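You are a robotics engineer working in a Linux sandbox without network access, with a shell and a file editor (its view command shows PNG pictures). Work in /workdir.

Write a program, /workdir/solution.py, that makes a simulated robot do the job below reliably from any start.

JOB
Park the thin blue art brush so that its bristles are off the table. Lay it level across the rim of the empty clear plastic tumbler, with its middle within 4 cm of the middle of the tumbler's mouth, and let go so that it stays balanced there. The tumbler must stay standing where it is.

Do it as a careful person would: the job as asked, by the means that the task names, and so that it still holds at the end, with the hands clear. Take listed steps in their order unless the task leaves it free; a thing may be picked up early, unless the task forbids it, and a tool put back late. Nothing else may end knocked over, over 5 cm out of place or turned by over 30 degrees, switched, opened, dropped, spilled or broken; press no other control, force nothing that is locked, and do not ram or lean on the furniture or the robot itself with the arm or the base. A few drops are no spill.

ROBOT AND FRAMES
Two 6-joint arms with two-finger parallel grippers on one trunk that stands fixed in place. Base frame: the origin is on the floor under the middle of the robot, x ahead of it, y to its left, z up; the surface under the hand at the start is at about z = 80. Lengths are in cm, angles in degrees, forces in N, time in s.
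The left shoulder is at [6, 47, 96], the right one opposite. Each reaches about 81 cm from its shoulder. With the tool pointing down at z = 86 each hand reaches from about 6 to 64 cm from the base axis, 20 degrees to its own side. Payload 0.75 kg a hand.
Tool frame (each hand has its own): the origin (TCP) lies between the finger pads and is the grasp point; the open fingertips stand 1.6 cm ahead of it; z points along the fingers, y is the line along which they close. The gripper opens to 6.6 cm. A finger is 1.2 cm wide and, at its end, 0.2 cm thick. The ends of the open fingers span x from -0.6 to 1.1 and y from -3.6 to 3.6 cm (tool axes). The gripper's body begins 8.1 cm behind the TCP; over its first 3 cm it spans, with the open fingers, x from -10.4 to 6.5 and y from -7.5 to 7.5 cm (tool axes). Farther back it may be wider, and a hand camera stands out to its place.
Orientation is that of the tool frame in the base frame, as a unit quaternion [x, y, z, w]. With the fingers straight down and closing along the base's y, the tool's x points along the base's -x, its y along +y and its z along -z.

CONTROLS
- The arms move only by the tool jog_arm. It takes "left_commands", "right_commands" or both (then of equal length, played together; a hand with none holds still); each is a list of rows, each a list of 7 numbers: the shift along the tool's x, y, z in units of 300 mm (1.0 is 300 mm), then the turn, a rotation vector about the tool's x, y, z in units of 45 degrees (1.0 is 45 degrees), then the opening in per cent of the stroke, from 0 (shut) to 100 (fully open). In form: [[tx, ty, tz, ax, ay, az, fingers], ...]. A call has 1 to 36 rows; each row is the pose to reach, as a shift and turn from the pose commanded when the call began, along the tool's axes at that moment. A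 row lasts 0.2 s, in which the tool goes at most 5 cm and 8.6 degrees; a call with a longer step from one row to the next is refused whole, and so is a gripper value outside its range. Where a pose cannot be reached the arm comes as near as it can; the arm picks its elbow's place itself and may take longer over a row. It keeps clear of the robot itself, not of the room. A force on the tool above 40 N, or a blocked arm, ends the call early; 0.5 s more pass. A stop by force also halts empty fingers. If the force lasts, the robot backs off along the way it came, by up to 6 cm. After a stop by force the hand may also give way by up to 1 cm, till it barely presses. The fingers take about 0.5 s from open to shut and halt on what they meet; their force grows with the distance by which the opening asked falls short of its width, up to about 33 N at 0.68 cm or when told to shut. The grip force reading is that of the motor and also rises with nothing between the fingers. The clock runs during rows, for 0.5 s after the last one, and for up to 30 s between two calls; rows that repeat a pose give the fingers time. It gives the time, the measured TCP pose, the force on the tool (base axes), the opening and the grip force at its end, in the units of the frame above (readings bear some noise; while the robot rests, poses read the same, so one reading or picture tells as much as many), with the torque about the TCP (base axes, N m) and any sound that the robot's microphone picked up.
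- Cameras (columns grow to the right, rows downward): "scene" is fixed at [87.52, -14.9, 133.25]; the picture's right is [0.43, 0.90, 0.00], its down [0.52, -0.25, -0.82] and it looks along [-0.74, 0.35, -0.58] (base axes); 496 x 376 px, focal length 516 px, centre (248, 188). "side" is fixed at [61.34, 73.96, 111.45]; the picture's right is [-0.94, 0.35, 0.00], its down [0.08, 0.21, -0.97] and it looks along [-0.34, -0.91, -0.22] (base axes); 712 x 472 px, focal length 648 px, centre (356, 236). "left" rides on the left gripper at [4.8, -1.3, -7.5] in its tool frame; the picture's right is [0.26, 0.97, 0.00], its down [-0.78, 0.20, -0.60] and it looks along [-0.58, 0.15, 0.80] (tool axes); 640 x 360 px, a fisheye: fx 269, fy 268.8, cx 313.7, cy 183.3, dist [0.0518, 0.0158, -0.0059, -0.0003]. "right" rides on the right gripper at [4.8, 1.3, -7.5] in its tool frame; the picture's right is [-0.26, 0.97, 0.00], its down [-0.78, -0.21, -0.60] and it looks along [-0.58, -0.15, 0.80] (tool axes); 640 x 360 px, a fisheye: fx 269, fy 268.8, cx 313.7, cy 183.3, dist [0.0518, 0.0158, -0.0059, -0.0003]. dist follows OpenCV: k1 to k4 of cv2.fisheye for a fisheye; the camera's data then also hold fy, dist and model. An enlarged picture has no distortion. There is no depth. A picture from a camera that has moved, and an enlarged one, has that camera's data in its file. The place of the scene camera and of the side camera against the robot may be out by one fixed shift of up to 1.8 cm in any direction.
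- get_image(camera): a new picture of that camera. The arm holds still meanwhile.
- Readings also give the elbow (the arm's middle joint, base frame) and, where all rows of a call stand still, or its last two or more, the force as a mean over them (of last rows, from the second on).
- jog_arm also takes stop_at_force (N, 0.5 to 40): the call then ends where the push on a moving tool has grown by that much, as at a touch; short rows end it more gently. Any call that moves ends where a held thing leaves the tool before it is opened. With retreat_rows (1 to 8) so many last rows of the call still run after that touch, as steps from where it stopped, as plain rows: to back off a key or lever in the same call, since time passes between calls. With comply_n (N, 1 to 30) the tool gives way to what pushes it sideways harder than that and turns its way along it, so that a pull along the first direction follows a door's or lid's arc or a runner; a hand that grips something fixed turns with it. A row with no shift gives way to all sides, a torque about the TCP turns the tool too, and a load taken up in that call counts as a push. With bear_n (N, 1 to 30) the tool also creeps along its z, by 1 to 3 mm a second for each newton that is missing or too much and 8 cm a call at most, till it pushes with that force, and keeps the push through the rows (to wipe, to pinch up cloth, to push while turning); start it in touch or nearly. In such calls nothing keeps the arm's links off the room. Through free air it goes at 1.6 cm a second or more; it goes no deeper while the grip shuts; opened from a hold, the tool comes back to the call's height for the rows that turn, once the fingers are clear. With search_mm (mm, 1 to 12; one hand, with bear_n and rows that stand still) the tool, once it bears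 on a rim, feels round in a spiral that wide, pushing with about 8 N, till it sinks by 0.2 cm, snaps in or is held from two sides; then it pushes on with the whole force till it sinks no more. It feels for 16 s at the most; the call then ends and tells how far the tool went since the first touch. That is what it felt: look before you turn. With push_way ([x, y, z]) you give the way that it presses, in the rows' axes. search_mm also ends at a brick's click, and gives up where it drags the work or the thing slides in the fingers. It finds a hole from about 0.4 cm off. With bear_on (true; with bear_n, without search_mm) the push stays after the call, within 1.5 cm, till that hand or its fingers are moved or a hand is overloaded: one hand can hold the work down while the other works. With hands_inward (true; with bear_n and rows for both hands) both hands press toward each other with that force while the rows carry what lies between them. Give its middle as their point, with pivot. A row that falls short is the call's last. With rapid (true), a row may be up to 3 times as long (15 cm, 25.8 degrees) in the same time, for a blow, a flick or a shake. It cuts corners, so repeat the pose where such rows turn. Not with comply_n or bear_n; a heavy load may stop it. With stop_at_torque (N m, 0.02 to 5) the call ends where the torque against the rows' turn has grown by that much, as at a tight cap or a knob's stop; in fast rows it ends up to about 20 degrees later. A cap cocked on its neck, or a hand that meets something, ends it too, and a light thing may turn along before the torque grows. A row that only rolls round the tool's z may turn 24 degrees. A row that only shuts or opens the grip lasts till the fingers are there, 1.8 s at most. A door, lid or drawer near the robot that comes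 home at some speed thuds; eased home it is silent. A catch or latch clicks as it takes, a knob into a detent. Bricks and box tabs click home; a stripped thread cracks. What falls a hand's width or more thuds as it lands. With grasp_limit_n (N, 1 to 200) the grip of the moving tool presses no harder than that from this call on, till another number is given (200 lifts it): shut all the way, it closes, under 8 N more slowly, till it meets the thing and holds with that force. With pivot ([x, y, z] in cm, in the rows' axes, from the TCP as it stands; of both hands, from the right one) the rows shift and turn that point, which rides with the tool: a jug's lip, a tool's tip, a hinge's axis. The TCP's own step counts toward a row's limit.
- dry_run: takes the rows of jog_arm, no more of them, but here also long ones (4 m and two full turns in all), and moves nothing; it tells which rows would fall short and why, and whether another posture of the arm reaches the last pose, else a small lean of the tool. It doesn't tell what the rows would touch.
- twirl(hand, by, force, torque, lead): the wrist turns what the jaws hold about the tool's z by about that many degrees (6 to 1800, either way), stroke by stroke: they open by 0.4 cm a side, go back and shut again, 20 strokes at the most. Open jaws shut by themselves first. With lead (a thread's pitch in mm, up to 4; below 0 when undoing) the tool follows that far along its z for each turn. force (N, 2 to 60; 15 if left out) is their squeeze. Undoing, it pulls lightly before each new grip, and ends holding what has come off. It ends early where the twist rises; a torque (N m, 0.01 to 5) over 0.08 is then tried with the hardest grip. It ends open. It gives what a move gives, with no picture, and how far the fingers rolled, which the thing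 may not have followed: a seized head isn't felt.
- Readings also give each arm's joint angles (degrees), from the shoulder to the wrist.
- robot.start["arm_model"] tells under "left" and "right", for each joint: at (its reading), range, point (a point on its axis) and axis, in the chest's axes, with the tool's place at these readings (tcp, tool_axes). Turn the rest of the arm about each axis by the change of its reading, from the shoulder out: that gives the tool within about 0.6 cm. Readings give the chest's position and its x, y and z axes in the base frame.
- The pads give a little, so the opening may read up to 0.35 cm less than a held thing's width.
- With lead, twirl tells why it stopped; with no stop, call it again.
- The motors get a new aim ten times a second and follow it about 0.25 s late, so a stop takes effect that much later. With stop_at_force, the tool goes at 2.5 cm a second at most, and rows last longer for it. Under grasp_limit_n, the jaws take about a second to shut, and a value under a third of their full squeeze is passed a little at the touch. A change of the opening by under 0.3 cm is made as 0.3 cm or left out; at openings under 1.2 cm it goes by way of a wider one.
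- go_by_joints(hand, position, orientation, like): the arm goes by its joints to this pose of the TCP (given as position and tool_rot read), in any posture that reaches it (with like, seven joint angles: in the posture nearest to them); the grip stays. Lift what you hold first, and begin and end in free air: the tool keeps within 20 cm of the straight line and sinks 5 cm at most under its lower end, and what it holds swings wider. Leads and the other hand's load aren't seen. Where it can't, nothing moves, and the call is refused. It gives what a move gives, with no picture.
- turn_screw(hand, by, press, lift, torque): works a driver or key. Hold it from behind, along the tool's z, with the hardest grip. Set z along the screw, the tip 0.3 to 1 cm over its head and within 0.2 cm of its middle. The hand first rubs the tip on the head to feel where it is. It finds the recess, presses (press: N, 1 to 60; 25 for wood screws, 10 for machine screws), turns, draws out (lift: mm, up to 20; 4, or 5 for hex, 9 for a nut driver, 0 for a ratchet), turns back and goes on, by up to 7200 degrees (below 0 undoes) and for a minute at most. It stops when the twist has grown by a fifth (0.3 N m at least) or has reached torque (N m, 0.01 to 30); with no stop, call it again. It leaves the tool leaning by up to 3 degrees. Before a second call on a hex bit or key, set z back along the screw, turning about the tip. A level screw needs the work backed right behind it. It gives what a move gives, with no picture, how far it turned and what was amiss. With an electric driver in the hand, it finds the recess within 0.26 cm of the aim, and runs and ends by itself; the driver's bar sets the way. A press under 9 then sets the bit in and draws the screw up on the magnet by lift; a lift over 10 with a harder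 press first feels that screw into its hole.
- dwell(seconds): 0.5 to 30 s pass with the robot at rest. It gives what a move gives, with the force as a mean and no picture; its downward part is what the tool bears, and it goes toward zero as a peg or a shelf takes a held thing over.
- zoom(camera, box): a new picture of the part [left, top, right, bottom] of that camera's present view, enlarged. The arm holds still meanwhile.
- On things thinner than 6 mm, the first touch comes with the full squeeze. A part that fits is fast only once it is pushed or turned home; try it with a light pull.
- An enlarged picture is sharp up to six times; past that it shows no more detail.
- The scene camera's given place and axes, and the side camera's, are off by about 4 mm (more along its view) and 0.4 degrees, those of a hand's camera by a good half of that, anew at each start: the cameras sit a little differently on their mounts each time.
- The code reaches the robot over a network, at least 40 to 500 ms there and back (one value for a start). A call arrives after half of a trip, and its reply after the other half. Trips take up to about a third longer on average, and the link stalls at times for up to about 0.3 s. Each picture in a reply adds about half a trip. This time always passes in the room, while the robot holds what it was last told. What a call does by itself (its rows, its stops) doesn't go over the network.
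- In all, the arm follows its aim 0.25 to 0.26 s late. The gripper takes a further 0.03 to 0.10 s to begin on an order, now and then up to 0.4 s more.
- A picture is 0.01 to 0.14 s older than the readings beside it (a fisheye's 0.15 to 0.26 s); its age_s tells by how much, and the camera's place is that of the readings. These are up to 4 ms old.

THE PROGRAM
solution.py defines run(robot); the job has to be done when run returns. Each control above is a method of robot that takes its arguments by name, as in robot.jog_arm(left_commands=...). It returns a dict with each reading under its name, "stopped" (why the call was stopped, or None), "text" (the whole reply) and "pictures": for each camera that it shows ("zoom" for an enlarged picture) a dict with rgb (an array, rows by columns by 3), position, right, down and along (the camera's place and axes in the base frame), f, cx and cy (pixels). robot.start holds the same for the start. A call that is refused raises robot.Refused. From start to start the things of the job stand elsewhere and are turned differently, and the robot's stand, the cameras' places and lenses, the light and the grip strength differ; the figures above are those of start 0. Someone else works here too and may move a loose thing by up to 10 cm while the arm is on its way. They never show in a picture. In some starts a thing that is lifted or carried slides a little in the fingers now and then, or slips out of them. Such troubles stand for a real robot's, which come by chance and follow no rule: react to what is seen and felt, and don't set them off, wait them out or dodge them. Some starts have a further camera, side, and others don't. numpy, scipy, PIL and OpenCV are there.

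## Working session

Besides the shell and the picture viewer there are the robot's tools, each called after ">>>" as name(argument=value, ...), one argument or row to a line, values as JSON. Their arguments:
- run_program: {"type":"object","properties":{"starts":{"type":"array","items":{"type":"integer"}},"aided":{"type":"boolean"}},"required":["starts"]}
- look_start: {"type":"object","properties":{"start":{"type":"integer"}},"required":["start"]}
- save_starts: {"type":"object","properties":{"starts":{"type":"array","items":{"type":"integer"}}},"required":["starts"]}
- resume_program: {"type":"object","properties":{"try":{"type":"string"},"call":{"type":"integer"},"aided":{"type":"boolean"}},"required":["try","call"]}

Start 0 reads:
time: 0.0
left_position: [33.71, 24.87, 110.22]
left_tool_rot: [0.0, 1.0, 0.003, -0.003]
left_contact_force: [0.0, 0.5, 0.0]
left_torque: [0.03, 0.01, 0.01]
left_finger_gap: 6.6
left_gripper_force: 0.0
left_joint angles: [38.6, 0.0, 0.0, 82.0, 0.0, 98.6, 38.6]
left_elbow: [10.7, 43.3, 125.98]
right_position: [28.86, -3.07, 106.12]
right_tool_rot: [-0.001, 1.0, -0.006, -0.004]
right_contact_force: [0.5, 1.5, 0.9]
right_torque: [-0.03, 0.08, 0.0]
right_finger_gap: 6.6
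right_gripper_force: 0.1
right_joint angles: [62.5, 31.7, 0.0, 43.5, 0.0, 105.7, 62.4]
right_elbow: [15.59, -28.51, 118.41]
chest position: [0.01, -0.0, 95.99]
chest axes: [[1.0, 0.0, 0.0], [0.0, 1.0, 0.0], [0.0, 0.0, 1.0]]
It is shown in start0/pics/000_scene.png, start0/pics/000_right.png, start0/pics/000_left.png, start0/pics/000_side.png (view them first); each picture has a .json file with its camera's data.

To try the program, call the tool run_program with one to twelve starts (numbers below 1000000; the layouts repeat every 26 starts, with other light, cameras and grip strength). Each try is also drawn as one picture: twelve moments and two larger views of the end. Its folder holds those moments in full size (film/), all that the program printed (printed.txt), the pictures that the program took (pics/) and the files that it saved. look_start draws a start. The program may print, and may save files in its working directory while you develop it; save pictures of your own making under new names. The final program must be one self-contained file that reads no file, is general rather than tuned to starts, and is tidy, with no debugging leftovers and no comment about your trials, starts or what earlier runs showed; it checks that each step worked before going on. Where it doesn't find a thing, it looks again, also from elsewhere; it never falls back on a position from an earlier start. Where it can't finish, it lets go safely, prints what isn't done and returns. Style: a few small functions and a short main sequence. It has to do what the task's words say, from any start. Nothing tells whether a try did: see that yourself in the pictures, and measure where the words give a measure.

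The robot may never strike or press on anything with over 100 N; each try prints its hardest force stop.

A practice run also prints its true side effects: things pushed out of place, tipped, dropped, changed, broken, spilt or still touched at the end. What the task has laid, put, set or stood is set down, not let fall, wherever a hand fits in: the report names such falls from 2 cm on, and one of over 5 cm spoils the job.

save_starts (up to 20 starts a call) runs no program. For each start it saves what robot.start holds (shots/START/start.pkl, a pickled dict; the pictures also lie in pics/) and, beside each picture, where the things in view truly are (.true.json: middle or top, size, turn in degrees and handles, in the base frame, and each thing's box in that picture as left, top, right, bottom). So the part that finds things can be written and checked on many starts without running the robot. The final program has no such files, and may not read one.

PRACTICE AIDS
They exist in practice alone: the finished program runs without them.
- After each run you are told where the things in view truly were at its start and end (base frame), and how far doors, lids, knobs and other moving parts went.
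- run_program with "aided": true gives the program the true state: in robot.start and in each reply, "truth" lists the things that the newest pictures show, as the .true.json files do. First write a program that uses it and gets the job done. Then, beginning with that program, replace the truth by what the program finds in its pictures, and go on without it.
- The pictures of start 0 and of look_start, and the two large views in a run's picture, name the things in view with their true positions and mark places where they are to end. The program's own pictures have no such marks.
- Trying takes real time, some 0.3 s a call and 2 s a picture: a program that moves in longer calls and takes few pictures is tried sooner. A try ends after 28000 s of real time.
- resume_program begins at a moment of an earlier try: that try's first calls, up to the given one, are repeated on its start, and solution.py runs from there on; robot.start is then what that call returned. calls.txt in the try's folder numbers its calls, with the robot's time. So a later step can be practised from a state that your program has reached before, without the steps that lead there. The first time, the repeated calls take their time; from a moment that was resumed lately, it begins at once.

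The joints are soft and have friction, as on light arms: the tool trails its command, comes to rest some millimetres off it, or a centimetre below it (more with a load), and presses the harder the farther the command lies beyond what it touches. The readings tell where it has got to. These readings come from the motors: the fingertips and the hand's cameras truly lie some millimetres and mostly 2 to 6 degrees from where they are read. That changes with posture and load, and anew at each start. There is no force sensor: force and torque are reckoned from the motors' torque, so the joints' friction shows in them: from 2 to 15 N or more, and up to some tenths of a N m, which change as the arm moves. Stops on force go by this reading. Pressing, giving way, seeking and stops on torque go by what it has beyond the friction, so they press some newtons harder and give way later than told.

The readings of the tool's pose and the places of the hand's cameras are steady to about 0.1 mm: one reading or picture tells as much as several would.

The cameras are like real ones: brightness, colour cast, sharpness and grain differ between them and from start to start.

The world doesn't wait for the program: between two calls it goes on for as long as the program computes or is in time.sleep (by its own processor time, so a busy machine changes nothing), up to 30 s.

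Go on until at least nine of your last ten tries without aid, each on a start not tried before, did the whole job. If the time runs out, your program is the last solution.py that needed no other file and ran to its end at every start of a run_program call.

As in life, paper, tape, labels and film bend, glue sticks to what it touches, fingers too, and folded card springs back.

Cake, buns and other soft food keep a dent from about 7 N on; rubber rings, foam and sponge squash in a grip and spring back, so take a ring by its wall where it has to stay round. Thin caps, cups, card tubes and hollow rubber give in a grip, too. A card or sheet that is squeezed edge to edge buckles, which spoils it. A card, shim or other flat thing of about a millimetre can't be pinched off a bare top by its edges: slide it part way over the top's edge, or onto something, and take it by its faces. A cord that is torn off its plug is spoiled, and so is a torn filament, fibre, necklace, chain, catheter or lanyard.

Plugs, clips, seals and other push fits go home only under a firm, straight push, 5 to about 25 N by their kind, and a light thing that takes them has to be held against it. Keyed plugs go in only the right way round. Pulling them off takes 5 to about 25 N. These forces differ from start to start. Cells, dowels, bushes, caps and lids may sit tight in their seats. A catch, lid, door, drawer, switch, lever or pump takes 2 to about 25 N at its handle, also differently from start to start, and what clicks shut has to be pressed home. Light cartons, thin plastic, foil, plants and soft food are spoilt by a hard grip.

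```bash
cd /workdir; ls -laR . | head -50; cat start0/pics/*.json; nproc; python3 -c "import cv2, scipy, numpy; print(cv2.__version__, scipy.__version__, numpy.__version__)"
```

```text
.:
total 16
drwxr-xr-x  4 agent agent 4096 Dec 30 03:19 .
drwxr-xr-x 22 root  root  4096 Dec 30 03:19 ..
drwxr-xr-x  2 agent agent 4096 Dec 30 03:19 pics
drwxr-xr-x  3 agent agent 4096 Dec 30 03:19 start0

./pics:
total 8
drwxr-xr-x 2 agent agent 4096 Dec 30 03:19 .
drwxr-xr-x 4 agent agent 4096 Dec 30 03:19 ..

./start0:
total 12
drwxr-xr-x 3 agent agent 4096 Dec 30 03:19 .
drwxr-xr-x 4 agent agent 4096 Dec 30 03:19 ..
drwxr-xr-x 2 agent agent 4096 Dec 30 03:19 pics

./start0/pics:
total 1244
drwxr-xr-x 2 agent agent   4096 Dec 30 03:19 .
drwxr-xr-x 3 agent agent   4096 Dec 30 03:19 ..
-rw-r--r-- 1 agent agent    273 Jan  1  1970 000_left.json
-rw-r--r-- 1 agent agent 299128 Jan  1  1970 000_left.png
-rw-r--r-- 1 agent agent    273 Jan  1  1970 000_right.json
-rw-r--r-- 1 agent agent 292107 Jan  1  1970 000_right.png
-rw-r--r-- 1 agent agent    193 Jan  1  1970 000_scene.json
-rw-r--r-- 1 agent agent 249176 Jan  1  1970 000_scene.png
-rw-r--r-- 1 agent agent    193 Jan  1  1970 000_side.json
-rw-r--r-- 1 agent agent 399007 Jan  1  1970 000_side.png
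{"position": [28.93, 23.61, 117.68], "right": [-0.2562, 0.9666, 0.0091], "down": [0.7801, 0.2012, 0.5924], "along": [0.5709, 0.1589, -0.8055], "f": 269.0, "cx": 313.7, "cy": 183.3, "fy": 268.8, "dist": [0.0518, 0.0158, -0.0059, -0.0003], "model": "fisheye", "age_s": 0.238}{"position": [24.2, -1.68, 113.61], "right": [0.2537, 0.9672, -0.0134], "down": [0.7801, -0.1964, 0.5941], "along": [0.572, -0.1612, -0.8043], "f": 269.0, "cx": 313.7, "cy": 183.3, "fy": 268.8, "dist": [0.0518, 0.0158, -0.0059, -0.0003], "model": "fisheye", "age_s": 0.177}{"position": [87.52, -14.9, 133.25], "right": [0.4268, 0.9044, 0.0], "down": [0.5202, -0.2455, -0.818], "along": [-0.7398, 0.3491, -0.5752], "f": 516.5, "cx": 248.0, "cy": 188.0, "age_s": 0.04}{"position": [61.34, 73.96, 111.45], "right": [-0.9382, 0.346, 0.0], "down": [0.0771, 0.209, -0.9749], "along": [-0.3373, -0.9147, -0.2228], "f": 648.4, "cx": 356.0, "cy": 236.0, "age_s": 0.05}2
4.12.0 1.16.1 2.3.5
```

View /workdir/start0/pics/000_scene.png

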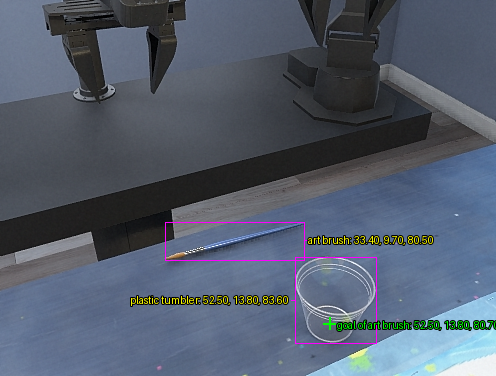

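View /workdir/start0/pics/000_right.png

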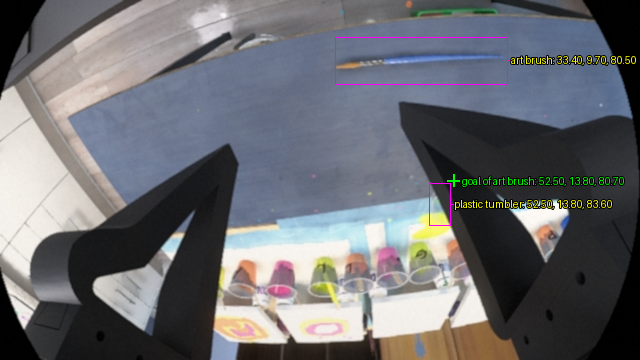

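View /workdir/start0/pics/000_left.png

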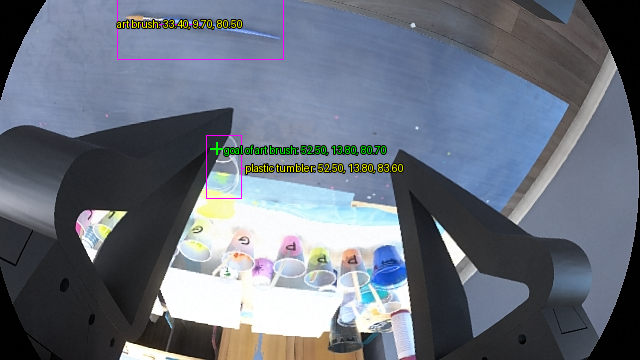

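View /workdir/start0/pics/000_side.png

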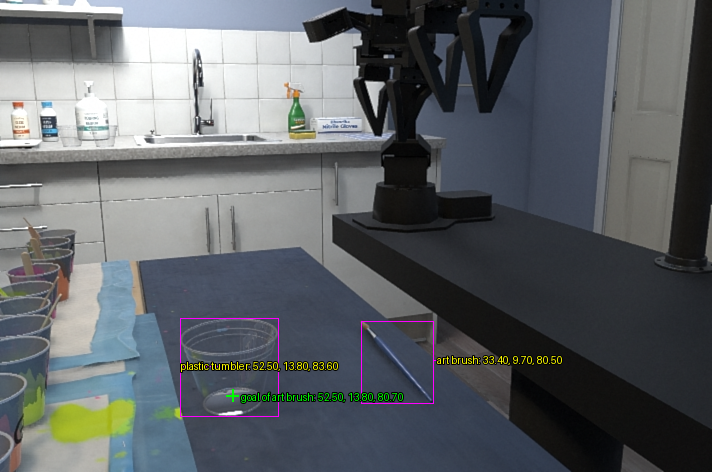

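>>> save_starts(
  starts=[0,1,2,3,4,5,6,7,8,9,10,11,12,13,14,15,16,17,18,19],
)

```text
shots/0: start.pkl, pics/000_scene.true.json, pics/000_right.true.json, pics/000_left.true.json, pics/000_side.true.json
shots/1: start.pkl, pics/000_scene.true.json, pics/000_right.true.json, pics/000_left.true.json, pics/000_side.true.json
shots/2: start.pkl, pics/000_scene.true.json, pics/000_right.true.json, pics/000_left.true.json, pics/000_side.true.json
shots/3: start.pkl, pics/000_scene.true.json, pics/000_right.true.json, pics/000_left.true.json, pics/000_side.true.json
shots/4: start.pkl, pics/000_scene.true.json, pics/000_right.true.json, pics/000_left.true.json, pics/000_side.true.json
shots/5: start.pkl, pics/000_scene.true.json, pics/000_right.true.json, pics/000_left.true.json, pics/000_side.true.json
shots/6: start.pkl, pics/000_scene.true.json, pics/000_right.true.json, pics/000_left.true.json, pics/000_side.true.json
shots/7: start.pkl, pics/000_scene.true.json, pics/000_right.true.json, pics/000_left.true.json, pics/000_side.true.json
shots/8: start.pkl, pics/000_scene.true.json, pics/000_right.true.json, pics/000_left.true.json, pics/000_side.true.json
shots/9: start.pkl, pics/000_scene.true.json, pics/000_right.true.json, pics/000_left.true.json, pics/000_side.true.json
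shots/10: start.pkl, pics/000_scene.true.json, pics/000_right.true.json, pics/000_left.true.json, pics/000_side.true.json
shots/11: start.pkl, pics/000_scene.true.json, pics/000_right.true.json, pics/000_left.true.json, pics/000_side.true.json
shots/12: start.pkl, pics/000_scene.true.json, pics/000_right.true.json, pics/000_left.true.json, pics/000_side.true.json
shots/13: start.pkl, pics/000_scene.true.json, pics/000_right.true.json, pics/000_left.true.json, pics/000_side.true.json
shots/14: start.pkl, pics/000_scene.true.json, pics/000_right.true.json, pics/000_left.true.json, pics/000_side.true.json
shots/15: start.pkl, pics/000_scene.true.json, pics/000_right.true.json, pics/000_left.true.json, pics/000_side.true.json
shots/16: start.pkl, pics/000_scene.true.json, pics/000_right.true.json, pics/000_left.true.json, pics/000_side.true.json
shots/17: start.pkl, pics/000_scene.true.json, pics/000_right.true.json, pics/000_left.true.json, pics/000_side.true.json
shots/18: start.pkl, pics/000_scene.true.json, pics/000_right.true.json, pics/000_left.true.json, pics/000_side.true.json
shots/19: start.pkl, pics/000_scene.true.json, pics/000_right.true.json, pics/000_left.true.json, pics/000_side.true.json
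```

>>> save_starts(
  starts=[20,21,22,23,24,25,26,27,28,29,30,31,32,33,34,35,36,37,38,39],
)

```text
shots/20: start.pkl, pics/000_scene.true.json, pics/000_right.true.json, pics/000_left.true.json, pics/000_side.true.json
shots/21: start.pkl, pics/000_scene.true.json, pics/000_right.true.json, pics/000_left.true.json, pics/000_side.true.json
shots/22: start.pkl, pics/000_scene.true.json, pics/000_right.true.json, pics/000_left.true.json, pics/000_side.true.json
shots/23: start.pkl, pics/000_scene.true.json, pics/000_right.true.json, pics/000_left.true.json, pics/000_side.true.json
shots/24: start.pkl, pics/000_scene.true.json, pics/000_right.true.json, pics/000_left.true.json, pics/000_side.true.json
shots/25: start.pkl, pics/000_scene.true.json, pics/000_right.true.json, pics/000_left.true.json, pics/000_side.true.json
shots/26: start.pkl, pics/000_scene.true.json, pics/000_right.true.json, pics/000_left.true.json, pics/000_side.true.json
shots/27: start.pkl, pics/000_scene.true.json, pics/000_right.true.json, pics/000_left.true.json, pics/000_side.true.json
shots/28: start.pkl, pics/000_scene.true.json, pics/000_right.true.json, pics/000_left.true.json, pics/000_side.true.json
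shots/29: start.pkl, pics/000_scene.true.json, pics/000_right.true.json, pics/000_left.true.json, pics/000_side.true.json
shots/30: start.pkl, pics/000_scene.true.json, pics/000_right.true.json, pics/000_left.true.json, pics/000_side.true.json
shots/31: start.pkl, pics/000_scene.true.json, pics/000_right.true.json, pics/000_left.true.json, pics/000_side.true.json
shots/32: start.pkl, pics/000_scene.true.json, pics/000_right.true.json, pics/000_left.true.json, pics/000_side.true.json
shots/33: start.pkl, pics/000_scene.true.json, pics/000_right.true.json, pics/000_left.true.json, pics/000_side.true.json
shots/34: start.pkl, pics/000_scene.true.json, pics/000_right.true.json, pics/000_left.true.json, pics/000_side.true.json
shots/35: start.pkl, pics/000_scene.true.json, pics/000_right.true.json, pics/000_left.true.json, pics/000_side.true.json
shots/36: start.pkl, pics/000_scene.true.json, pics/000_right.true.json, pics/000_left.true.json, pics/000_side.true.json
shots/37: start.pkl, pics/000_scene.true.json, pics/000_right.true.json, pics/000_left.true.json, pics/000_side.true.json
shots/38: start.pkl, pics/000_scene.true.json, pics/000_right.true.json, pics/000_left.true.json, pics/000_side.true.json
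shots/39: start.pkl, pics/000_scene.true.json, pics/000_right.true.json, pics/000_left.true.json, pics/000_side.true.json
```

```bash
cd /workdir; ls shots/0 shots/0/pics; cat shots/0/pics/000_scene.true.json; echo; python3 -c "
import pickle, numpy as np
s=pickle.load(open('shots/0/start.pkl','rb'))
for k,v in s.items():
    if k=='pictures':
        for c,p in v.items(): print(c,{a:(b.shape if a=='rgb' else b) for a,b in p.items()})
    else: print(k,repr(v))
"
```

```text
shots/0:
pics
start.pkl

shots/0/pics:
000_left.json
000_left.png
000_left.true.json
000_right.json
000_right.png
000_right.true.json
000_scene.json
000_scene.png
000_scene.true.json
000_side.json
000_side.png
000_side.true.json
{"time_s": 0.0, "things": [{"name": "art brush", "centre": [33.4, 9.7, 80.5], "size": [22.5, 0.9, 1.0], "yaw": -92.0, "tilt": 0, "foot_top_z": [80.0, 81.0], "box": [165, 222, 304, 260]}, {"name": "plastic tumbler", "centre": [52.5, 13.8, 83.6], "size": [9.1, 8.9, 7.3], "yaw": -97.0, "tilt": 0, "foot_top_z": [80.0, 87.3], "box": [295, 257, 376, 343]}]}
stopped None
text 'time: 0.0\nleft_position: [33.71, 24.87, 110.22]\nleft_tool_rot: [0.0, 1.0, 0.003, -0.003]\nleft_contact_force: [0.0, 0.5, 0.0]\nleft_torque: [0.03, 0.01, 0.01]\nleft_finger_gap: 6.6\nleft_gripper_force: 0.0\nleft_joint angles: [38.6, 0.0, 0.0, 82.0, 0.0, 98.6, 38.6]\nleft_elbow: [10.7, 43.3, 125.98]\nright_position: [28.86, -3.07, 106.12]\nright_tool_rot: [-0.001, 1.0, -0.006, -0.004]\nright_contact_force: [0.5, 1.5, 0.9]\nright_torque: [-0.03, 0.08, 0.0]\nright_finger_gap: 6.6\nright_gripper_force: 0.1\nright_joint angles: [62.5, 31.7, 0.0, 43.5, 0.0, 105.7, 62.4]\nright_elbow: [15.59, -28.51, 118.41]\nchest position: [0.01, -0.0, 95.99]\nchest axes: [[1.0, 0.0, 0.0], [0.0, 1.0, 0.0], [0.0, 0.0, 1.0]]'
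time 0.0
left_position [33.71, 24.87, 110.22]
left_tool_rot [0.0, 1.0, 0.003, -0.003]
left_contact_force [0.0, 0.5, 0.0]
left_torque [0.03, 0.01, 0.01]
left_finger_gap 6.6
left_gripper_force 0.0
left_joint angles [38.6, 0.0, 0.0, 82.0, 0.0, 98.6, 38.6]
left_elbow [10.7, 43.3, 125.98]
right_position [28.86, -3.07, 106.12]
right_tool_rot [-0.001, 1.0, -0.006, -0.004]
right_contact_force [0.5, 1.5, 0.9]
right_torque [-0.03, 0.08, 0.0]
right_finger_gap 6.6
right_gripper_force 0.1
right_joint angles [62.5, 31.7, 0.0, 43.5, 0.0, 105.7, 62.4]
right_elbow [15.59, -28.51, 118.41]
chest position [0.01, -0.0, 95.99]
chest axes [[1.0, 0.0, 0.0], [0.0, 1.0, 0.0], [0.0, 0.0, 1.0]]
scene {'position': array([ 87.52, -14.9 , 133.25]), 'right': array([0.4268, 0.9044, 0.    ]), 'down': array([ 0.5202, -0.2455, -0.818 ]), 'along': array([-0.7398,  0.3491, -0.5752]), 'f': 516.5, 'cx': 248.0, 'cy': 188.0, 'age_s': 0.04, 'rgb': (376, 496, 3)}
right {'position': array([ 24.2 ,  -1.68, 113.61]), 'right': array([ 0.2537,  0.9672, -0.0134]), 'down': array([ 0.7801, -0.1964,  0.5941]), 'along': array([ 0.572 , -0.1612, -0.8043]), 'f': 269.0, 'cx': 313.7, 'cy': 183.3, 'fy': 268.8, 'dist': array([ 0.0518,  0.0158, -0.0059, -0.0003]), 'model': 'fisheye', 'age_s': 0.177, 'rgb': (360, 640, 3)}
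left {'position': array([ 28.93,  23.61, 117.68]), 'right': array([-0.2562,  0.9666,  0.0091]), 'down': array([0.7801, 0.2012, 0.5924]), 'along': array([ 0.5709,  0.1589, -0.8055]), 'f': 269.0, 'cx': 313.7, 'cy': 183.3, 'fy': 268.8, 'dist': array([ 0.0518,  0.0158, -0.0059, -0.0003]), 'model': 'fisheye', 'age_s': 0.238, 'rgb': (360, 640, 3)}
side {'position': array([ 61.34,  73.96, 111.45]), 'right': array([-0.9382,  0.346 ,  0.    ]), 'down': array([ 0.0771,  0.209 , -0.9749]), 'along': array([-0.3373, -0.9147, -0.2228]), 'f': 648.4, 'cx': 356.0, 'cy': 236.0, 'age_s': 0.05, 'rgb': (472, 712, 3)}
arm_model {'left': {'at': [38.65, 0.0, 0.0, 81.98, -0.04, 98.63, 38.57], 'range': [[-175.0, 175.0], [-104.0, 70.0], [0.0, 0.0], [2.0, 178.0], [-175.0, 175.0], [-105.0, 126.0], [-175.0, 175.0]], 'point': [[6.0, 47.0, -4.81], [6.0, 47.0, 0.0], [6.0, 47.0, 0.0], [10.65, 43.28, 30.0], [26.12, 30.91, 32.79], [33.85, 24.73, 34.18], [33.77, 24.8, 23.71]], 'axis': [[0.0, 0.0, -1.0], [0.6245, 0.781, 0.0], [0.0, 0.0, 0.0], [0.6245, 0.781, 0.0], [-0.7734, 0.6184, -0.1395], [0.6245, 0.7811, 0.0006], [0.0079, -0.0071, 0.9999]], 'slides': [False, False, False, False, False, False, False], 'tcp': [33.7, 24.87, 14.21], 'tool_axes': [[-1.0, 0.0005, 0.0071], [0.0006, 1.0, 0.0071], [-0.0071, 0.0071, -1.0]]}, 'right': {'at': [62.5, 31.68, 0.0, 43.49, 0.04, 105.66, 62.36], 'range': [[-175.0, 175.0], [-104.0, 70.0], [0.0, 0.0], [2.0, 178.0], [-175.0, 175.0], [-105.0, 126.0], [-175.0, 175.0]], 'point': [[6.0, -47.0, -4.8], [6.0, -47.0, 0.0], [6.0, -47.0, 0.0], [15.62, -28.53, 22.4], [24.54, -11.38, 27.52], [29.01, -2.81, 30.08], [28.93, -2.94, 19.6]], 'axis': [[0.0, 0.0, 1.0], [-0.887, 0.4618, 0.0], [0.0, 0.0, 0.0], [-0.887, 0.4618, 0.0], [0.4464, 0.8575, 0.2559], [-0.8871, 0.4617, 0.0007], [-0.0073,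 -0.0126, -0.9999]], 'slides': [False, False, False, False, False, False, False], 'tcp': [28.87, -3.06, 10.11], 'tool_axes': [[-1.0, -0.0017, 0.0065], [-0.0018, 0.9999, -0.0126], [-0.0065, -0.0126, -0.9999]]}}
```

```bash
cd /workdir; cat > summ.py <<'E'
import pickle, json, glob, sys, numpy as np
for i in sorted(int(p.split('/')[1]) for p in glob.glob('shots/*')):
    s=pickle.load(open(f'shots/{i}/start.pkl','rb'))
    th={}
    for f in glob.glob(f'shots/{i}/pics/*.true.json'):
        for t in json.load(open(f))['things']: th[t['name']]=t
    b=th.get('art brush'); c=th.get('plastic tumbler')
    print(i,'B',b['centre'],b['size'],b['yaw'],'C',c['centre'],c['size'],c['foot_top_z'],[k for k in th if k not in('art brush','plastic tumbler')],'L',s['left_position'],'R',s['right_position'],s['chest position'], 'cam',s['pictures']['scene']['position'],s['pictures']['scene']['f'],s['pictures']['scene']['rgb'].shape[:2], list(s['pictures'].keys())[3:])
E
python3 summ.py
```

```text
0 B [33.4, 9.7, 80.5] [22.5, 0.9, 1.0] -92.0 C [52.5, 13.8, 83.6] [9.1, 8.9, 7.3] [80.0, 87.3] [] L [33.71, 24.87, 110.22] R [28.86, -3.07, 106.12] [0.01, -0.0, 95.99] cam [ 87.52 -14.9  133.25] 516.5 (376, 496) ['side']
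1 B [39.6, -12.9, 80.5] [22.5, 0.9, 1.0] -153.0 C [47.5, 0.6, 83.6] [9.1, 8.9, 7.3] [80.0, 87.3] ['pink-tipped cup-g stirring stick', 'orange-tipped cup-a stirring stick', 'paint cup', 'orange-tipped cup-g stirring stick', 'pink-tipped cup-l stirring stick', 'pink-tipped cup-p stirring stick', 'yellow-tipped cup-a stirring stick', 'orange-tipped cup-l stirring stick'] L [33.55, 11.32, 98.26] R [38.57, -27.51, 108.05] [-0.02, 0.0, 96.0] cam [ 78.36  -1.52 147.24] 496.3 (376, 496) ['side']
2 B [34.5, 19.0, 80.5] [22.5, 0.9, 1.0] 90.0 C [44.9, 9.3, 83.6] [9.1, 8.9, 7.3] [80.0, 87.3] ['pink-tipped cup-g stirring stick', 'orange-tipped cup-l stirring stick', 'paint cup', 'yellow-tipped cup-l stirring stick', 'pink-tipped cup-p stirring stick', 'yellow-tipped cup-p stirring stick', 'pink-tipped cup-l stirring stick', 'orange-tipped cup-g stirring stick'] L [35.39, 28.93, 100.74] R [35.35, -1.61, 98.05] [0.0, -0.01, 95.99] cam [-19.33  44.28 130.19] 516.5 (376, 496) ['side']
3 B [34.8, -8.7, 80.5] [22.5, 0.9, 1.0] 82.0 C [47.3, -7.7, 83.6] [9.1, 8.9, 7.3] [80.0, 87.3] ['pink-tipped cup-g stirring stick', 'paint cup', 'orange-tipped cup-g stirring stick', 'pink-tipped cup-l stirring stick', 'orange-tipped cup-a stirring stick', 'orange-tipped cup-l stirring stick', 'yellow-tipped cup-l stirring stick', 'pink-tipped cup-p stirring stick'] L [33.72, 10.93, 98.31] R [36.27, -20.91, 104.44] [0.01, -0.0, 96.01] cam [ 79.81  22.14 135.95] 516.5 (376, 496) ['side']
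4 B [31.1, 2.7, 80.5] [22.5, 0.9, 1.0] 148.0 C [46.9, 4.1, 83.6] [9.1, 8.9, 7.3] [80.0, 87.3] ['orange-tipped cup-g stirring stick', 'pink-tipped cup-p stirring stick', 'paint cup', 'orange-tipped cup-l stirring stick', 'pink-tipped cup-l stirring stick', 'pink-tipped cup-g stirring stick', 'yellow-tipped cup-p stirring stick', 'orange-tipped cup-a stirring stick', 'yellow-tipped cup-l stirring stick'] L [34.92, 23.03, 107.53] R [32.57, -13.9, 106.3] [-0.01, 0.0, 95.98] cam [103.5   13.06 167.48] 516.5 (376, 496) ['side']
5 B [25.2, 3.2, 80.5] [22.5, 0.9, 1.0] -96.0 C [37.3, 2.9, 83.6] [9.1, 8.9, 7.3] [80.0, 87.3] ['pink-tipped cup-p stirring stick', 'orange-tipped cup-g stirring stick', 'paint cup', 'yellow-tipped cup-p stirring stick', 'pink-tipped cup-g stirring stick', 'orange-tipped cup-p stirring stick', 'orange-tipped cup-l stirring stick', 'paper cup'] L [36.94, 19.66, 102.31] R [26.78, -11.08, 107.6] [-0.01, 0.01, 96.0] cam [ -7.51  37.14 148.26] 516.5 (376, 496) ['side']
6 B [34.5, 5.7, 80.5] [22.5, 0.9, 1.0] 55.0 C [52.4, 5.8, 83.6] [9.1, 8.9, 7.3] [80.0, 87.3] ['orange-tipped cup-l stirring stick', 'orange-tipped cup-g stirring stick', 'paint cup', 'pink-tipped cup-p stirring stick', 'pink-tipped cup-g stirring stick', 'pink-tipped cup-l stirring stick', 'yellow-tipped cup-l stirring stick', 'yellow-tipped cup-p stirring stick'] L [35.95, 21.38, 101.87] R [33.85, -10.27, 98.37] [-0.01, -0.02, 95.98] cam [ 88.82  28.61 131.46] 516.5 (376, 496) ['side']
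7 B [32.3, 9.5, 80.5] [22.5, 0.9, 1.0] -112.0 C [45.5, 11.5, 83.6] [9.1, 8.9, 7.3] [80.0, 87.3] ['orange-tipped cup-l stirring stick', 'pink-tipped cup-g stirring stick', 'paint cup', 'yellow-tipped cup-l stirring stick', 'pink-tipped cup-l stirring stick', 'orange-tipped cup-a stirring stick', 'pink-tipped cup-p stirring stick', 'orange-tipped cup-g stirring stick'] L [33.37, 25.27, 109.84] R [34.54, -7.65, 98.21] [0.0, -0.01, 96.02] cam [-23.32  54.39 171.5 ] 516.5 (376, 496) ['side']
8 B [42.4, 0.5, 80.5] [22.5, 0.9, 1.0] 119.0 C [54.0, 5.0, 83.6] [9.1, 8.9, 7.3] [80.0, 87.3] ['orange-tipped cup-g stirring stick', 'paint cup', 'pink-tipped cup-g stirring stick', 'pink-tipped cup-p stirring stick', 'yellow-tipped cup-p stirring stick', 'orange-tipped cup-l stirring stick'] L [37.13, 19.28, 100.46] R [26.98, -10.75, 107.31] [0.01, 0.01, 96.0] cam [ 99.86 -14.06 174.95] 516.5 (376, 496) ['side']
9 B [43.4, -14.3, 80.5] [22.5, 0.9, 1.0] -176.0 C [53.6, -1.8, 83.6] [9.1, 8.9, 7.3] [80.0, 87.3] ['orange-tipped cup-l stirring stick', 'orange-tipped cup-g stirring stick', 'paint cup', 'pink-tipped cup-g stirring stick', 'pink-tipped cup-l stirring stick', 'pink-tipped cup-p stirring stick', 'yellow-tipped cup-l stirring stick', 'orange-tipped cup-a stirring stick'] L [34.14, 9.42, 98.21] R [36.45, -20.52, 104.52] [0.02, -0.01, 96.0] cam [ 64.51 -50.76 139.9 ] 516.5 (376, 496) ['side']
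10 B [35.3, -13.3, 80.5] [22.5, 0.9, 1.0] 56.0 C [49.0, -5.0, 83.6] [9.1, 8.9, 7.3] [80.0, 87.3] ['orange-tipped cup-a stirring stick', 'pink-tipped cup-l stirring stick', 'paint cup', 'yellow-tipped cup-a stirring stick', 'orange-tipped cup-l stirring stick', 'pink-tipped cup-a stirring stick', 'pink-tipped cup-g stirring stick', 'orange-tipped cup-g stirring stick'] L [34.74, 6.64, 103.95] R [42.92, -32.4, 102.94] [-0.01, -0.01, 95.99] cam [ 82.88  -9.3  141.54] 495.7 (376, 496) ['side']
11 B [34.7, -2.3, 80.5] [22.5, 0.9, 1.0] 105.0 C [68.1, 36.0, 83.8] [9.1, 8.9, 7.3] [80.2, 87.5] ['paint cup', 'pink-tipped cup-p stirring stick', 'orange-tipped cup-g stirring stick', 'yellow-tipped cup-p stirring stick', 'pink-tipped cup-g stirring stick', 'orange-tipped cup-p stirring stick'] L [33.39, 11.8, 98.27] R [27.27, -9.79, 106.89] [-0.01, 0.02, 96.02] cam [ 76.85  -4.64 146.35] 462.0 (376, 496) ['side']
12 B [33.3, 10.3, 80.5] [22.5, 0.9, 1.0] 79.0 C [44.7, 10.5, 83.6] [9.1, 8.9, 7.3] [80.0, 87.3] ['pink-tipped cup-g stirring stick', 'orange-tipped cup-l stirring stick', 'paint cup', 'yellow-tipped cup-l stirring stick', 'pink-tipped cup-l stirring stick', 'yellow-tipped cup-p stirring stick', 'orange-tipped cup-g stirring stick', 'pink-tipped cup-p stirring stick', 'orange-tipped cup-p stirring stick'] L [37.76, 34.27, 111.05] R [34.73, -6.67, 100.9] [-0.0, -0.01, 96.01] cam [ 78.58 -12.9  138.75] 516.5 (376, 496) ['side']
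13 B [33.1, 2.4, 80.5] [22.5, 0.9, 1.0] 121.0 C [47.3, 7.7, 83.6] [9.1, 8.9, 7.3] [80.0, 87.3] ['pink-tipped cup-p stirring stick', 'paint cup', 'yellow-tipped cup-p stirring stick', 'orange-tipped cup-g stirring stick', 'pink-tipped cup-g stirring stick', 'orange-tipped cup-l stirring stick', 'orange-tipped cup-p stirring stick'] L [41.66, 24.38, 102.3] R [34.64, -7.06, 98.16] [0.01, -0.01, 96.01] cam [ -7.18  40.07 144.86] 516.5 (376, 496) ['side']
14 B [32.2, 10.2, 80.5] [22.5, 0.9, 1.0] -144.0 C [38.8, -4.3, 83.6] [9.1, 8.9, 7.3] [80.0, 87.3] ['orange-tipped cup-g stirring stick', 'pink-tipped cup-g stirring stick', 'paint cup', 'pink-tipped cup-p stirring stick', 'yellow-tipped cup-p stirring stick', 'orange-tipped cup-l stirring stick'] L [32.7, 13.63, 106.18] R [26.41, -12.03, 108.85] [-0.01, -0.01, 96.02] cam [-40.19  64.78 147.07] 516.5 (376, 496) ['side']
15 B [33.5, -7.2, 80.5] [22.5, 0.9, 1.0] -98.0 C [46.7, 5.2, 83.6] [9.1, 8.9, 7.3] [80.0, 87.3] ['pink-tipped cup-g stirring stick', 'orange-tipped cup-g stirring stick', 'paint cup', 'pink-tipped cup-p stirring stick', 'orange-tipped cup-l stirring stick', 'yellow-tipped cup-p stirring stick'] L [33.29, 11.87, 100.43] R [26.39, -12.0, 107.85] [-0.0, 0.0, 96.02] cam [ 67.45  15.05 150.13] 465.7 (376, 496) ['side']
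16 B [36.5, 1.9, 80.5] [22.5, 0.9, 1.0] 90.0 C [44.3, -6.5, 83.6] [9.1, 8.9, 7.3] [80.0, 87.3] ['pink-tipped cup-g stirring stick', 'orange-tipped cup-g stirring stick', 'paint cup', 'pink-tipped cup-p stirring stick', 'orange-tipped cup-l stirring stick', 'yellow-tipped cup-p stirring stick', 'pink-tipped cup-l stirring stick', 'yellow-tipped cup-l stirring stick'] L [33.64, 11.05, 100.89] R [31.43, -16.36, 109.13] [0.0, -0.01, 96.02] cam [ 73.24  -6.83 147.59] 488.6 (376, 496) ['side']
17 B [42.4, 5.5, 80.5] [22.5, 0.9, 1.0] 174.0 C [45.6, -10.7, 83.6] [9.1, 8.9, 7.3] [80.0, 87.3] ['orange-tipped cup-l stirring stick', 'pink-tipped cup-g stirring stick', 'paint cup', 'pink-tipped cup-p stirring stick', 'orange-tipped cup-g stirring stick', 'yellow-tipped cup-l stirring stick', 'yellow-tipped cup-p stirring stick', 'pink-tipped cup-l stirring stick'] L [32.11, 14.97, 102.34] R [31.87, -15.53, 102.32] [0.01, -0.02, 95.99] cam [ 71.42  44.58 132.18] 516.5 (376, 496) ['side']
18 B [37.4, -1.3, 80.5] [22.5, 0.9, 1.0] 74.0 C [49.0, -3.2, 83.6] [9.1, 8.9, 7.3] [80.0, 87.3] ['pink-tipped cup-l stirring stick', 'orange-tipped cup-a stirring stick', 'paint cup', 'orange-tipped cup-l stirring stick', 'yellow-tipped cup-l stirring stick', 'pink-tipped cup-g stirring stick', 'yellow-tipped cup-a stirring stick', 'pink-tipped cup-a stirring stick'] L [26.94, 10.8, 109.0] R [35.98, -21.3, 101.94] [-0.0, -0.0, 96.0] cam [ 71.91   0.95 150.47] 479.4 (376, 496) ['side']
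19 B [44.4, -12.9, 80.5] [22.5, 0.9, 1.0] 19.0 C [44.3, 7.6, 83.6] [9.1, 8.9, 7.3] [80.0, 87.3] ['orange-tipped cup-g stirring stick', 'pink-tipped cup-g stirring stick', 'paint cup', 'pink-tipped cup-p stirring stick', 'yellow-tipped cup-p stirring stick', 'orange-tipped cup-l stirring stick'] L [32.64, 13.72, 103.54] R [26.82, -11.06, 106.77] [0.01, 0.02, 95.99] cam [ 73.46  39.22 142.89] 516.5 (376, 496) ['side']
20 B [36.5, -2.6, 80.5] [22.5, 0.9, 1.0] 105.0 C [46.0, -3.0, 83.6] [9.1, 8.9, 7.3] [80.0, 87.3] ['pink-tipped cup-g stirring stick', 'paint cup', 'orange-tipped cup-l stirring stick', 'orange-tipped cup-g stirring stick', 'orange-tipped cup-a stirring stick', 'pink-tipped cup-l stirring stick', 'yellow-tipped cup-l stirring stick', 'pink-tipped cup-p stirring stick'] L [33.01, 12.74, 98.3] R [32.33, -14.54, 105.23] [0.0, -0.0, 95.99] cam [105.01 -26.64 160.54] 516.5 (376, 496) ['side']
21 B [33.8, 0.8, 80.5] [22.5, 0.9, 1.0] -67.0 C [68.1, 46.0, 83.8] [9.1, 8.9, 7.3] [80.2, 87.5] ['pink-tipped cup-p stirring stick', 'paint cup', 'orange-tipped cup-g stirring stick', 'yellow-tipped cup-p stirring stick', 'pink-tipped cup-g stirring stick', 'orange-tipped cup-p stirring stick', 'orange-tipped cup-l stirring stick'] L [35.65, 21.85, 102.67] R [28.54, -5.1, 106.21] [-0.01, 0.02, 96.01] cam [ 58.1   34.82 151.28] 516.5 (376, 496) ['side']
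22 B [36.7, 10.2, 80.5] [22.5, 0.9, 1.0] 116.0 C [49.3, -2.1, 83.6] [9.1, 8.9, 7.3] [80.0, 87.3] ['pink-tipped cup-g stirring stick', 'orange-tipped cup-l stirring stick', 'paint cup'] L [29.63, 19.47, 110.41] R [28.39, -5.7, 106.08] [-0.01, -0.01, 96.02] cam [ 77.05  15.35 150.17] 516.5 (376, 496) ['side']
23 B [32.3, 8.8, 80.5] [22.5, 0.9, 1.0] 122.0 C [47.6, -0.4, 83.6] [9.1, 8.9, 7.3] [80.0, 87.3] ['orange-tipped cup-l stirring stick', 'pink-tipped cup-g stirring stick', 'paint cup', 'pink-tipped cup-l stirring stick', 'yellow-tipped cup-l stirring stick', 'orange-tipped cup-a stirring stick', 'orange-tipped cup-g stirring stick'] L [30.15, 18.66, 109.09] R [34.37, -8.36, 98.26] [0.0, 0.0, 96.01] cam [ 62.6   57.93 130.09] 516.5 (376, 496) ['side']
24 B [30.5, 7.0, 80.5] [22.5, 0.9, 1.0] 76.0 C [44.5, 15.9, 83.6] [9.1, 8.9, 7.3] [80.0, 87.3] ['orange-tipped cup-l stirring stick', 'pink-tipped cup-g stirring stick', 'paint cup', 'yellow-tipped cup-l stirring stick', 'pink-tipped cup-l stirring stick', 'orange-tipped cup-a stirring stick', 'orange-tipped cup-g stirring stick', 'pink-tipped cup-p stirring stick'] L [32.65, 33.21, 108.76] R [35.16, -3.73, 98.12] [0.0, 0.0, 96.0] cam [-12.75  39.08 147.92] 516.5 (376, 496) ['side']
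25 B [36.0, -9.7, 80.5] [22.5, 0.9, 1.0] 102.0 C [49.5, 0.5, 83.6] [9.1, 8.9, 7.3] [80.0, 87.3] ['pink-tipped cup-l stirring stick', 'orange-tipped cup-l stirring stick', 'orange-tipped cup-a stirring stick', 'paint cup', 'yellow-tipped cup-l stirring stick', 'pink-tipped cup-g stirring stick'] L [32.62, 13.89, 103.5] R [37.01, -19.4, 103.16] [0.01, 0.01, 95.98] cam [ 79.42  -9.22 144.18] 473.6 (376, 496) ['side']
26 B [33.4, 9.7, 80.5] [22.5, 0.9, 1.0] -92.0 C [52.5, 13.8, 83.6] [9.1, 8.9, 7.3] [80.0, 87.3] ['orange-tipped cup-l stirring stick', 'pink-tipped cup-g stirring stick', 'paint cup', 'yellow-tipped cup-l stirring stick', 'pink-tipped cup-l stirring stick', 'orange-tipped cup-a stirring stick', 'orange-tipped cup-g stirring stick'] L [34.98, 23.0, 108.04] R [34.96, -5.37, 98.16] [-0.01, -0.01, 96.01] cam [ 86.27 -25.54 180.17] 516.5 (376, 496) ['side']
27 B [39.6, -12.9, 80.5] [22.5, 0.9, 1.0] -153.0 C [47.5, 0.6, 83.6] [9.1, 8.9, 7.3] [80.0, 87.3] ['pink-tipped cup-l stirring stick', 'orange-tipped cup-a stirring stick', 'pink-tipped cup-g stirring stick', 'paint cup', 'orange-tipped cup-g stirring stick', 'orange-tipped cup-l stirring stick', 'yellow-tipped cup-l stirring stick', 'pink-tipped cup-p stirring stick', 'yellow-tipped cup-a stirring stick'] L [33.75, 10.6, 102.63] R [34.64, -23.45, 102.1] [-0.0, 0.0, 95.99] cam [ 85.75 -26.02 136.76] 501.2 (376, 496) ['side']
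28 B [34.5, 19.0, 80.5] [22.5, 0.9, 1.0] 90.0 C [44.9, 9.3, 83.6] [9.1, 8.9, 7.3] [80.0, 87.3] ['orange-tipped cup-l stirring stick', 'pink-tipped cup-g stirring stick', 'paint cup', 'yellow-tipped cup-l stirring stick', 'pink-tipped cup-l stirring stick', 'orange-tipped cup-g stirring stick', 'orange-tipped cup-a stirring stick'] L [31.93, 32.37, 106.2] R [35.25, -2.85, 98.1] [0.01, 0.01, 96.0] cam [-10.76  32.4  147.22] 516.5 (376, 496) ['side']
29 B [34.8, -8.7, 80.5] [22.5, 0.9, 1.0] 82.0 C [47.3, -7.7, 83.6] [9.1, 8.9, 7.3] [80.0, 87.3] ['pink-tipped cup-g stirring stick', 'orange-tipped cup-a stirring stick', 'pink-tipped cup-l stirring stick', 'orange-tipped cup-g stirring stick', 'paint cup', 'orange-tipped cup-l stirring stick', 'pink-tipped cup-p stirring stick', 'yellow-tipped cup-l stirring stick'] L [33.73, 10.95, 102.51] R [33.74, -24.79, 102.32] [-0.0, -0.0, 96.0] cam [ 83.77   0.98 138.46] 516.5 (376, 496) ['side']
30 B [31.1, 2.7, 80.5] [22.5, 0.9, 1.0] 148.0 C [46.9, 4.1, 83.6] [9.1, 8.9, 7.3] [80.0, 87.3] ['orange-tipped cup-l stirring stick', 'pink-tipped cup-l stirring stick', 'paint cup', 'pink-tipped cup-g stirring stick', 'yellow-tipped cup-l stirring stick', 'orange-tipped cup-a stirring stick'] L [26.68, 11.39, 106.85] R [33.17, -12.35, 101.38] [-0.01, 0.01, 96.01] cam [109.22   9.99 159.79] 516.5 (376, 496) ['side']
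31 B [25.2, 3.2, 80.5] [22.5, 0.9, 1.0] -96.0 C [37.3, 2.9, 83.6] [9.1, 8.9, 7.3] [80.0, 87.3] ['orange-tipped cup-l stirring stick', 'orange-tipped cup-g stirring stick', 'pink-tipped cup-g stirring stick', 'paint cup', 'pink-tipped cup-l stirring stick', 'yellow-tipped cup-l stirring stick', 'pink-tipped cup-p stirring stick', 'orange-tipped cup-a stirring stick'] L [32.77, 13.48, 103.96] R [32.65, -13.67, 104.02] [0.02, 0.01, 96.0] cam [ 68.01 -35.35 129.89] 516.5 (376, 496) ['side']
32 B [34.5, 5.7, 80.5] [22.5, 0.9, 1.0] 55.0 C [52.4, 5.8, 83.6] [9.1, 8.9, 7.3] [80.0, 87.3] ['orange-tipped cup-g stirring stick', 'paint cup', 'pink-tipped cup-g stirring stick', 'pink-tipped cup-p stirring stick', 'orange-tipped cup-l stirring stick', 'pink-tipped cup-l stirring stick', 'yellow-tipped cup-l stirring stick', 'yellow-tipped cup-p stirring stick'] L [36.88, 19.74, 103.21] R [33.6, -11.17, 100.37] [0.01, 0.02, 96.0] cam [117.12  20.97 156.25] 516.5 (376, 496) ['side']
33 B [32.3, 9.5, 80.5] [22.5, 0.9, 1.0] -112.0 C [45.5, 11.5, 83.6] [9.1, 8.9, 7.3] [80.0, 87.3] ['orange-tipped cup-l stirring stick', 'pink-tipped cup-g stirring stick', 'paint cup', 'pink-tipped cup-p stirring stick', 'yellow-tipped cup-l stirring stick', 'yellow-tipped cup-p stirring stick', 'pink-tipped cup-l stirring stick', 'orange-tipped cup-g stirring stick'] L [34.67, 30.64, 101.61] R [35.08, -4.74, 101.75] [0.01, -0.0, 95.98] cam [ 76.69   7.56 145.92] 483.1 (376, 496) ['side']
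34 B [42.4, 0.5, 80.5] [22.5, 0.9, 1.0] 119.0 C [54.0, 5.0, 83.6] [9.1, 8.9, 7.3] [80.0, 87.3] [] L [30.58, 17.96, 107.72] R [28.18, -6.89, 106.49] [0.0, -0.0, 96.01] cam [ 79.34  12.91 147.91] 478.3 (376, 496) ['side']
35 B [43.4, -14.3, 80.5] [22.5, 0.9, 1.0] -176.0 C [53.6, -1.8, 83.6] [9.1, 8.9, 7.3] [80.0, 87.3] ['orange-tipped cup-g stirring stick', 'paint cup', 'pink-tipped cup-g stirring stick', 'pink-tipped cup-p stirring stick', 'yellow-tipped cup-p stirring stick'] L [34.01, 9.81, 98.23] R [30.52, -18.0, 109.14] [0.01, -0.02, 96.0] cam [ 90.4   23.75 131.74] 516.5 (376, 496) ['side']
36 B [35.3, -13.3, 80.5] [22.5, 0.9, 1.0] 56.0 C [49.0, -5.0, 83.6] [9.1, 8.9, 7.3] [80.0, 87.3] ['orange-tipped cup-l stirring stick', 'pink-tipped cup-l stirring stick', 'paint cup', 'pink-tipped cup-g stirring stick', 'yellow-tipped cup-l stirring stick', 'orange-tipped cup-a stirring stick', 'orange-tipped cup-g stirring stick', 'pink-tipped cup-p stirring stick'] L [33.77, 10.54, 104.96] R [36.02, -21.21, 104.58] [-0.01, 0.01, 96.01] cam [116.41   3.68 155.06] 516.5 (376, 496) ['side']
37 B [34.7, -2.3, 80.5] [22.5, 0.9, 1.0] 105.0 C [46.6, -1.7, 83.6] [9.1, 8.9, 7.3] [80.0, 87.3] ['pink-tipped cup-g stirring stick', 'orange-tipped cup-l stirring stick', 'paint cup', 'yellow-tipped cup-l stirring stick', 'pink-tipped cup-l stirring stick', 'orange-tipped cup-g stirring stick', 'orange-tipped cup-a stirring stick', 'pink-tipped cup-p stirring stick'] L [33.12, 12.61, 103.49] R [37.9, -17.48, 98.35] [0.0, -0.01, 96.01] cam [ 74.29  23.45 141.39] 516.5 (376, 496) ['side']
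38 B [33.3, 10.3, 80.5] [22.5, 0.9, 1.0] 79.0 C [68.1, 46.0, 83.8] [9.1, 8.9, 7.3] [80.2, 87.5] ['yellow-tipped cup-p stirring stick', 'pink-tipped cup-p stirring stick', 'paint cup', 'pink-tipped cup-g stirring stick', 'orange-tipped cup-p stirring stick', 'orange-tipped cup-l stirring stick'] L [36.22, 32.2, 110.19] R [28.69, -4.22, 106.99] [0.01, 0.01, 96.01] cam [ 80.83  12.11 141.43] 496.7 (376, 496) ['side']
39 B [33.1, 2.4, 80.5] [22.5, 0.9, 1.0] 121.0 C [47.3, 7.7, 83.6] [9.1, 8.9, 7.3] [80.0, 87.3] ['orange-tipped cup-g stirring stick', 'pink-tipped cup-p stirring stick', 'paint cup', 'yellow-tipped cup-p stirring stick', 'pink-tipped cup-g stirring stick', 'orange-tipped cup-p stirring stick', 'orange-tipped cup-l stirring stick', 'paper cup'] L [37.24, 19.11, 100.96] R [27.98, -7.5, 106.79] [0.01, -0.0, 95.99] cam [ 86.97  16.42 132.69] 516.5 (376, 496) ['side']
```

```bash
cd /workdir; cat > mont.py <<'E'
import pickle, sys, numpy as np, cv2
cam=sys.argv[1]; ids=list(range(int(sys.argv[2]),int(sys.argv[3]))); cols=int(sys.argv[4])
ims=[]
for i in ids:
    s=pickle.load(open(f'shots/{i}/start.pkl','rb'))
    im=s['pictures'][cam]['rgb'][:,:,::-1].copy()
    cv2.putText(im,str(i),(5,20),0,0.7,(0,255,255),2)
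    ims.append(im)
H=max(i.shape[0] for i in ims); W=max(i.shape[1] for i in ims)
rows=(len(ims)+cols-1)//cols
M=np.zeros((rows*H,cols*W,3),np.uint8)
for k,im in enumerate(ims):
    r,c=divmod(k,cols); M[r*H:r*H+im.shape[0],c*W:c*W+im.shape[1]]=im
cv2.imwrite(sys.argv[5],M)
E
mkdir -p v; python3 mont.py scene 0 12 4 v/m1.png; python3 mont.py scene 12 26 4 v/m2.png
```

```text
(no output)
```

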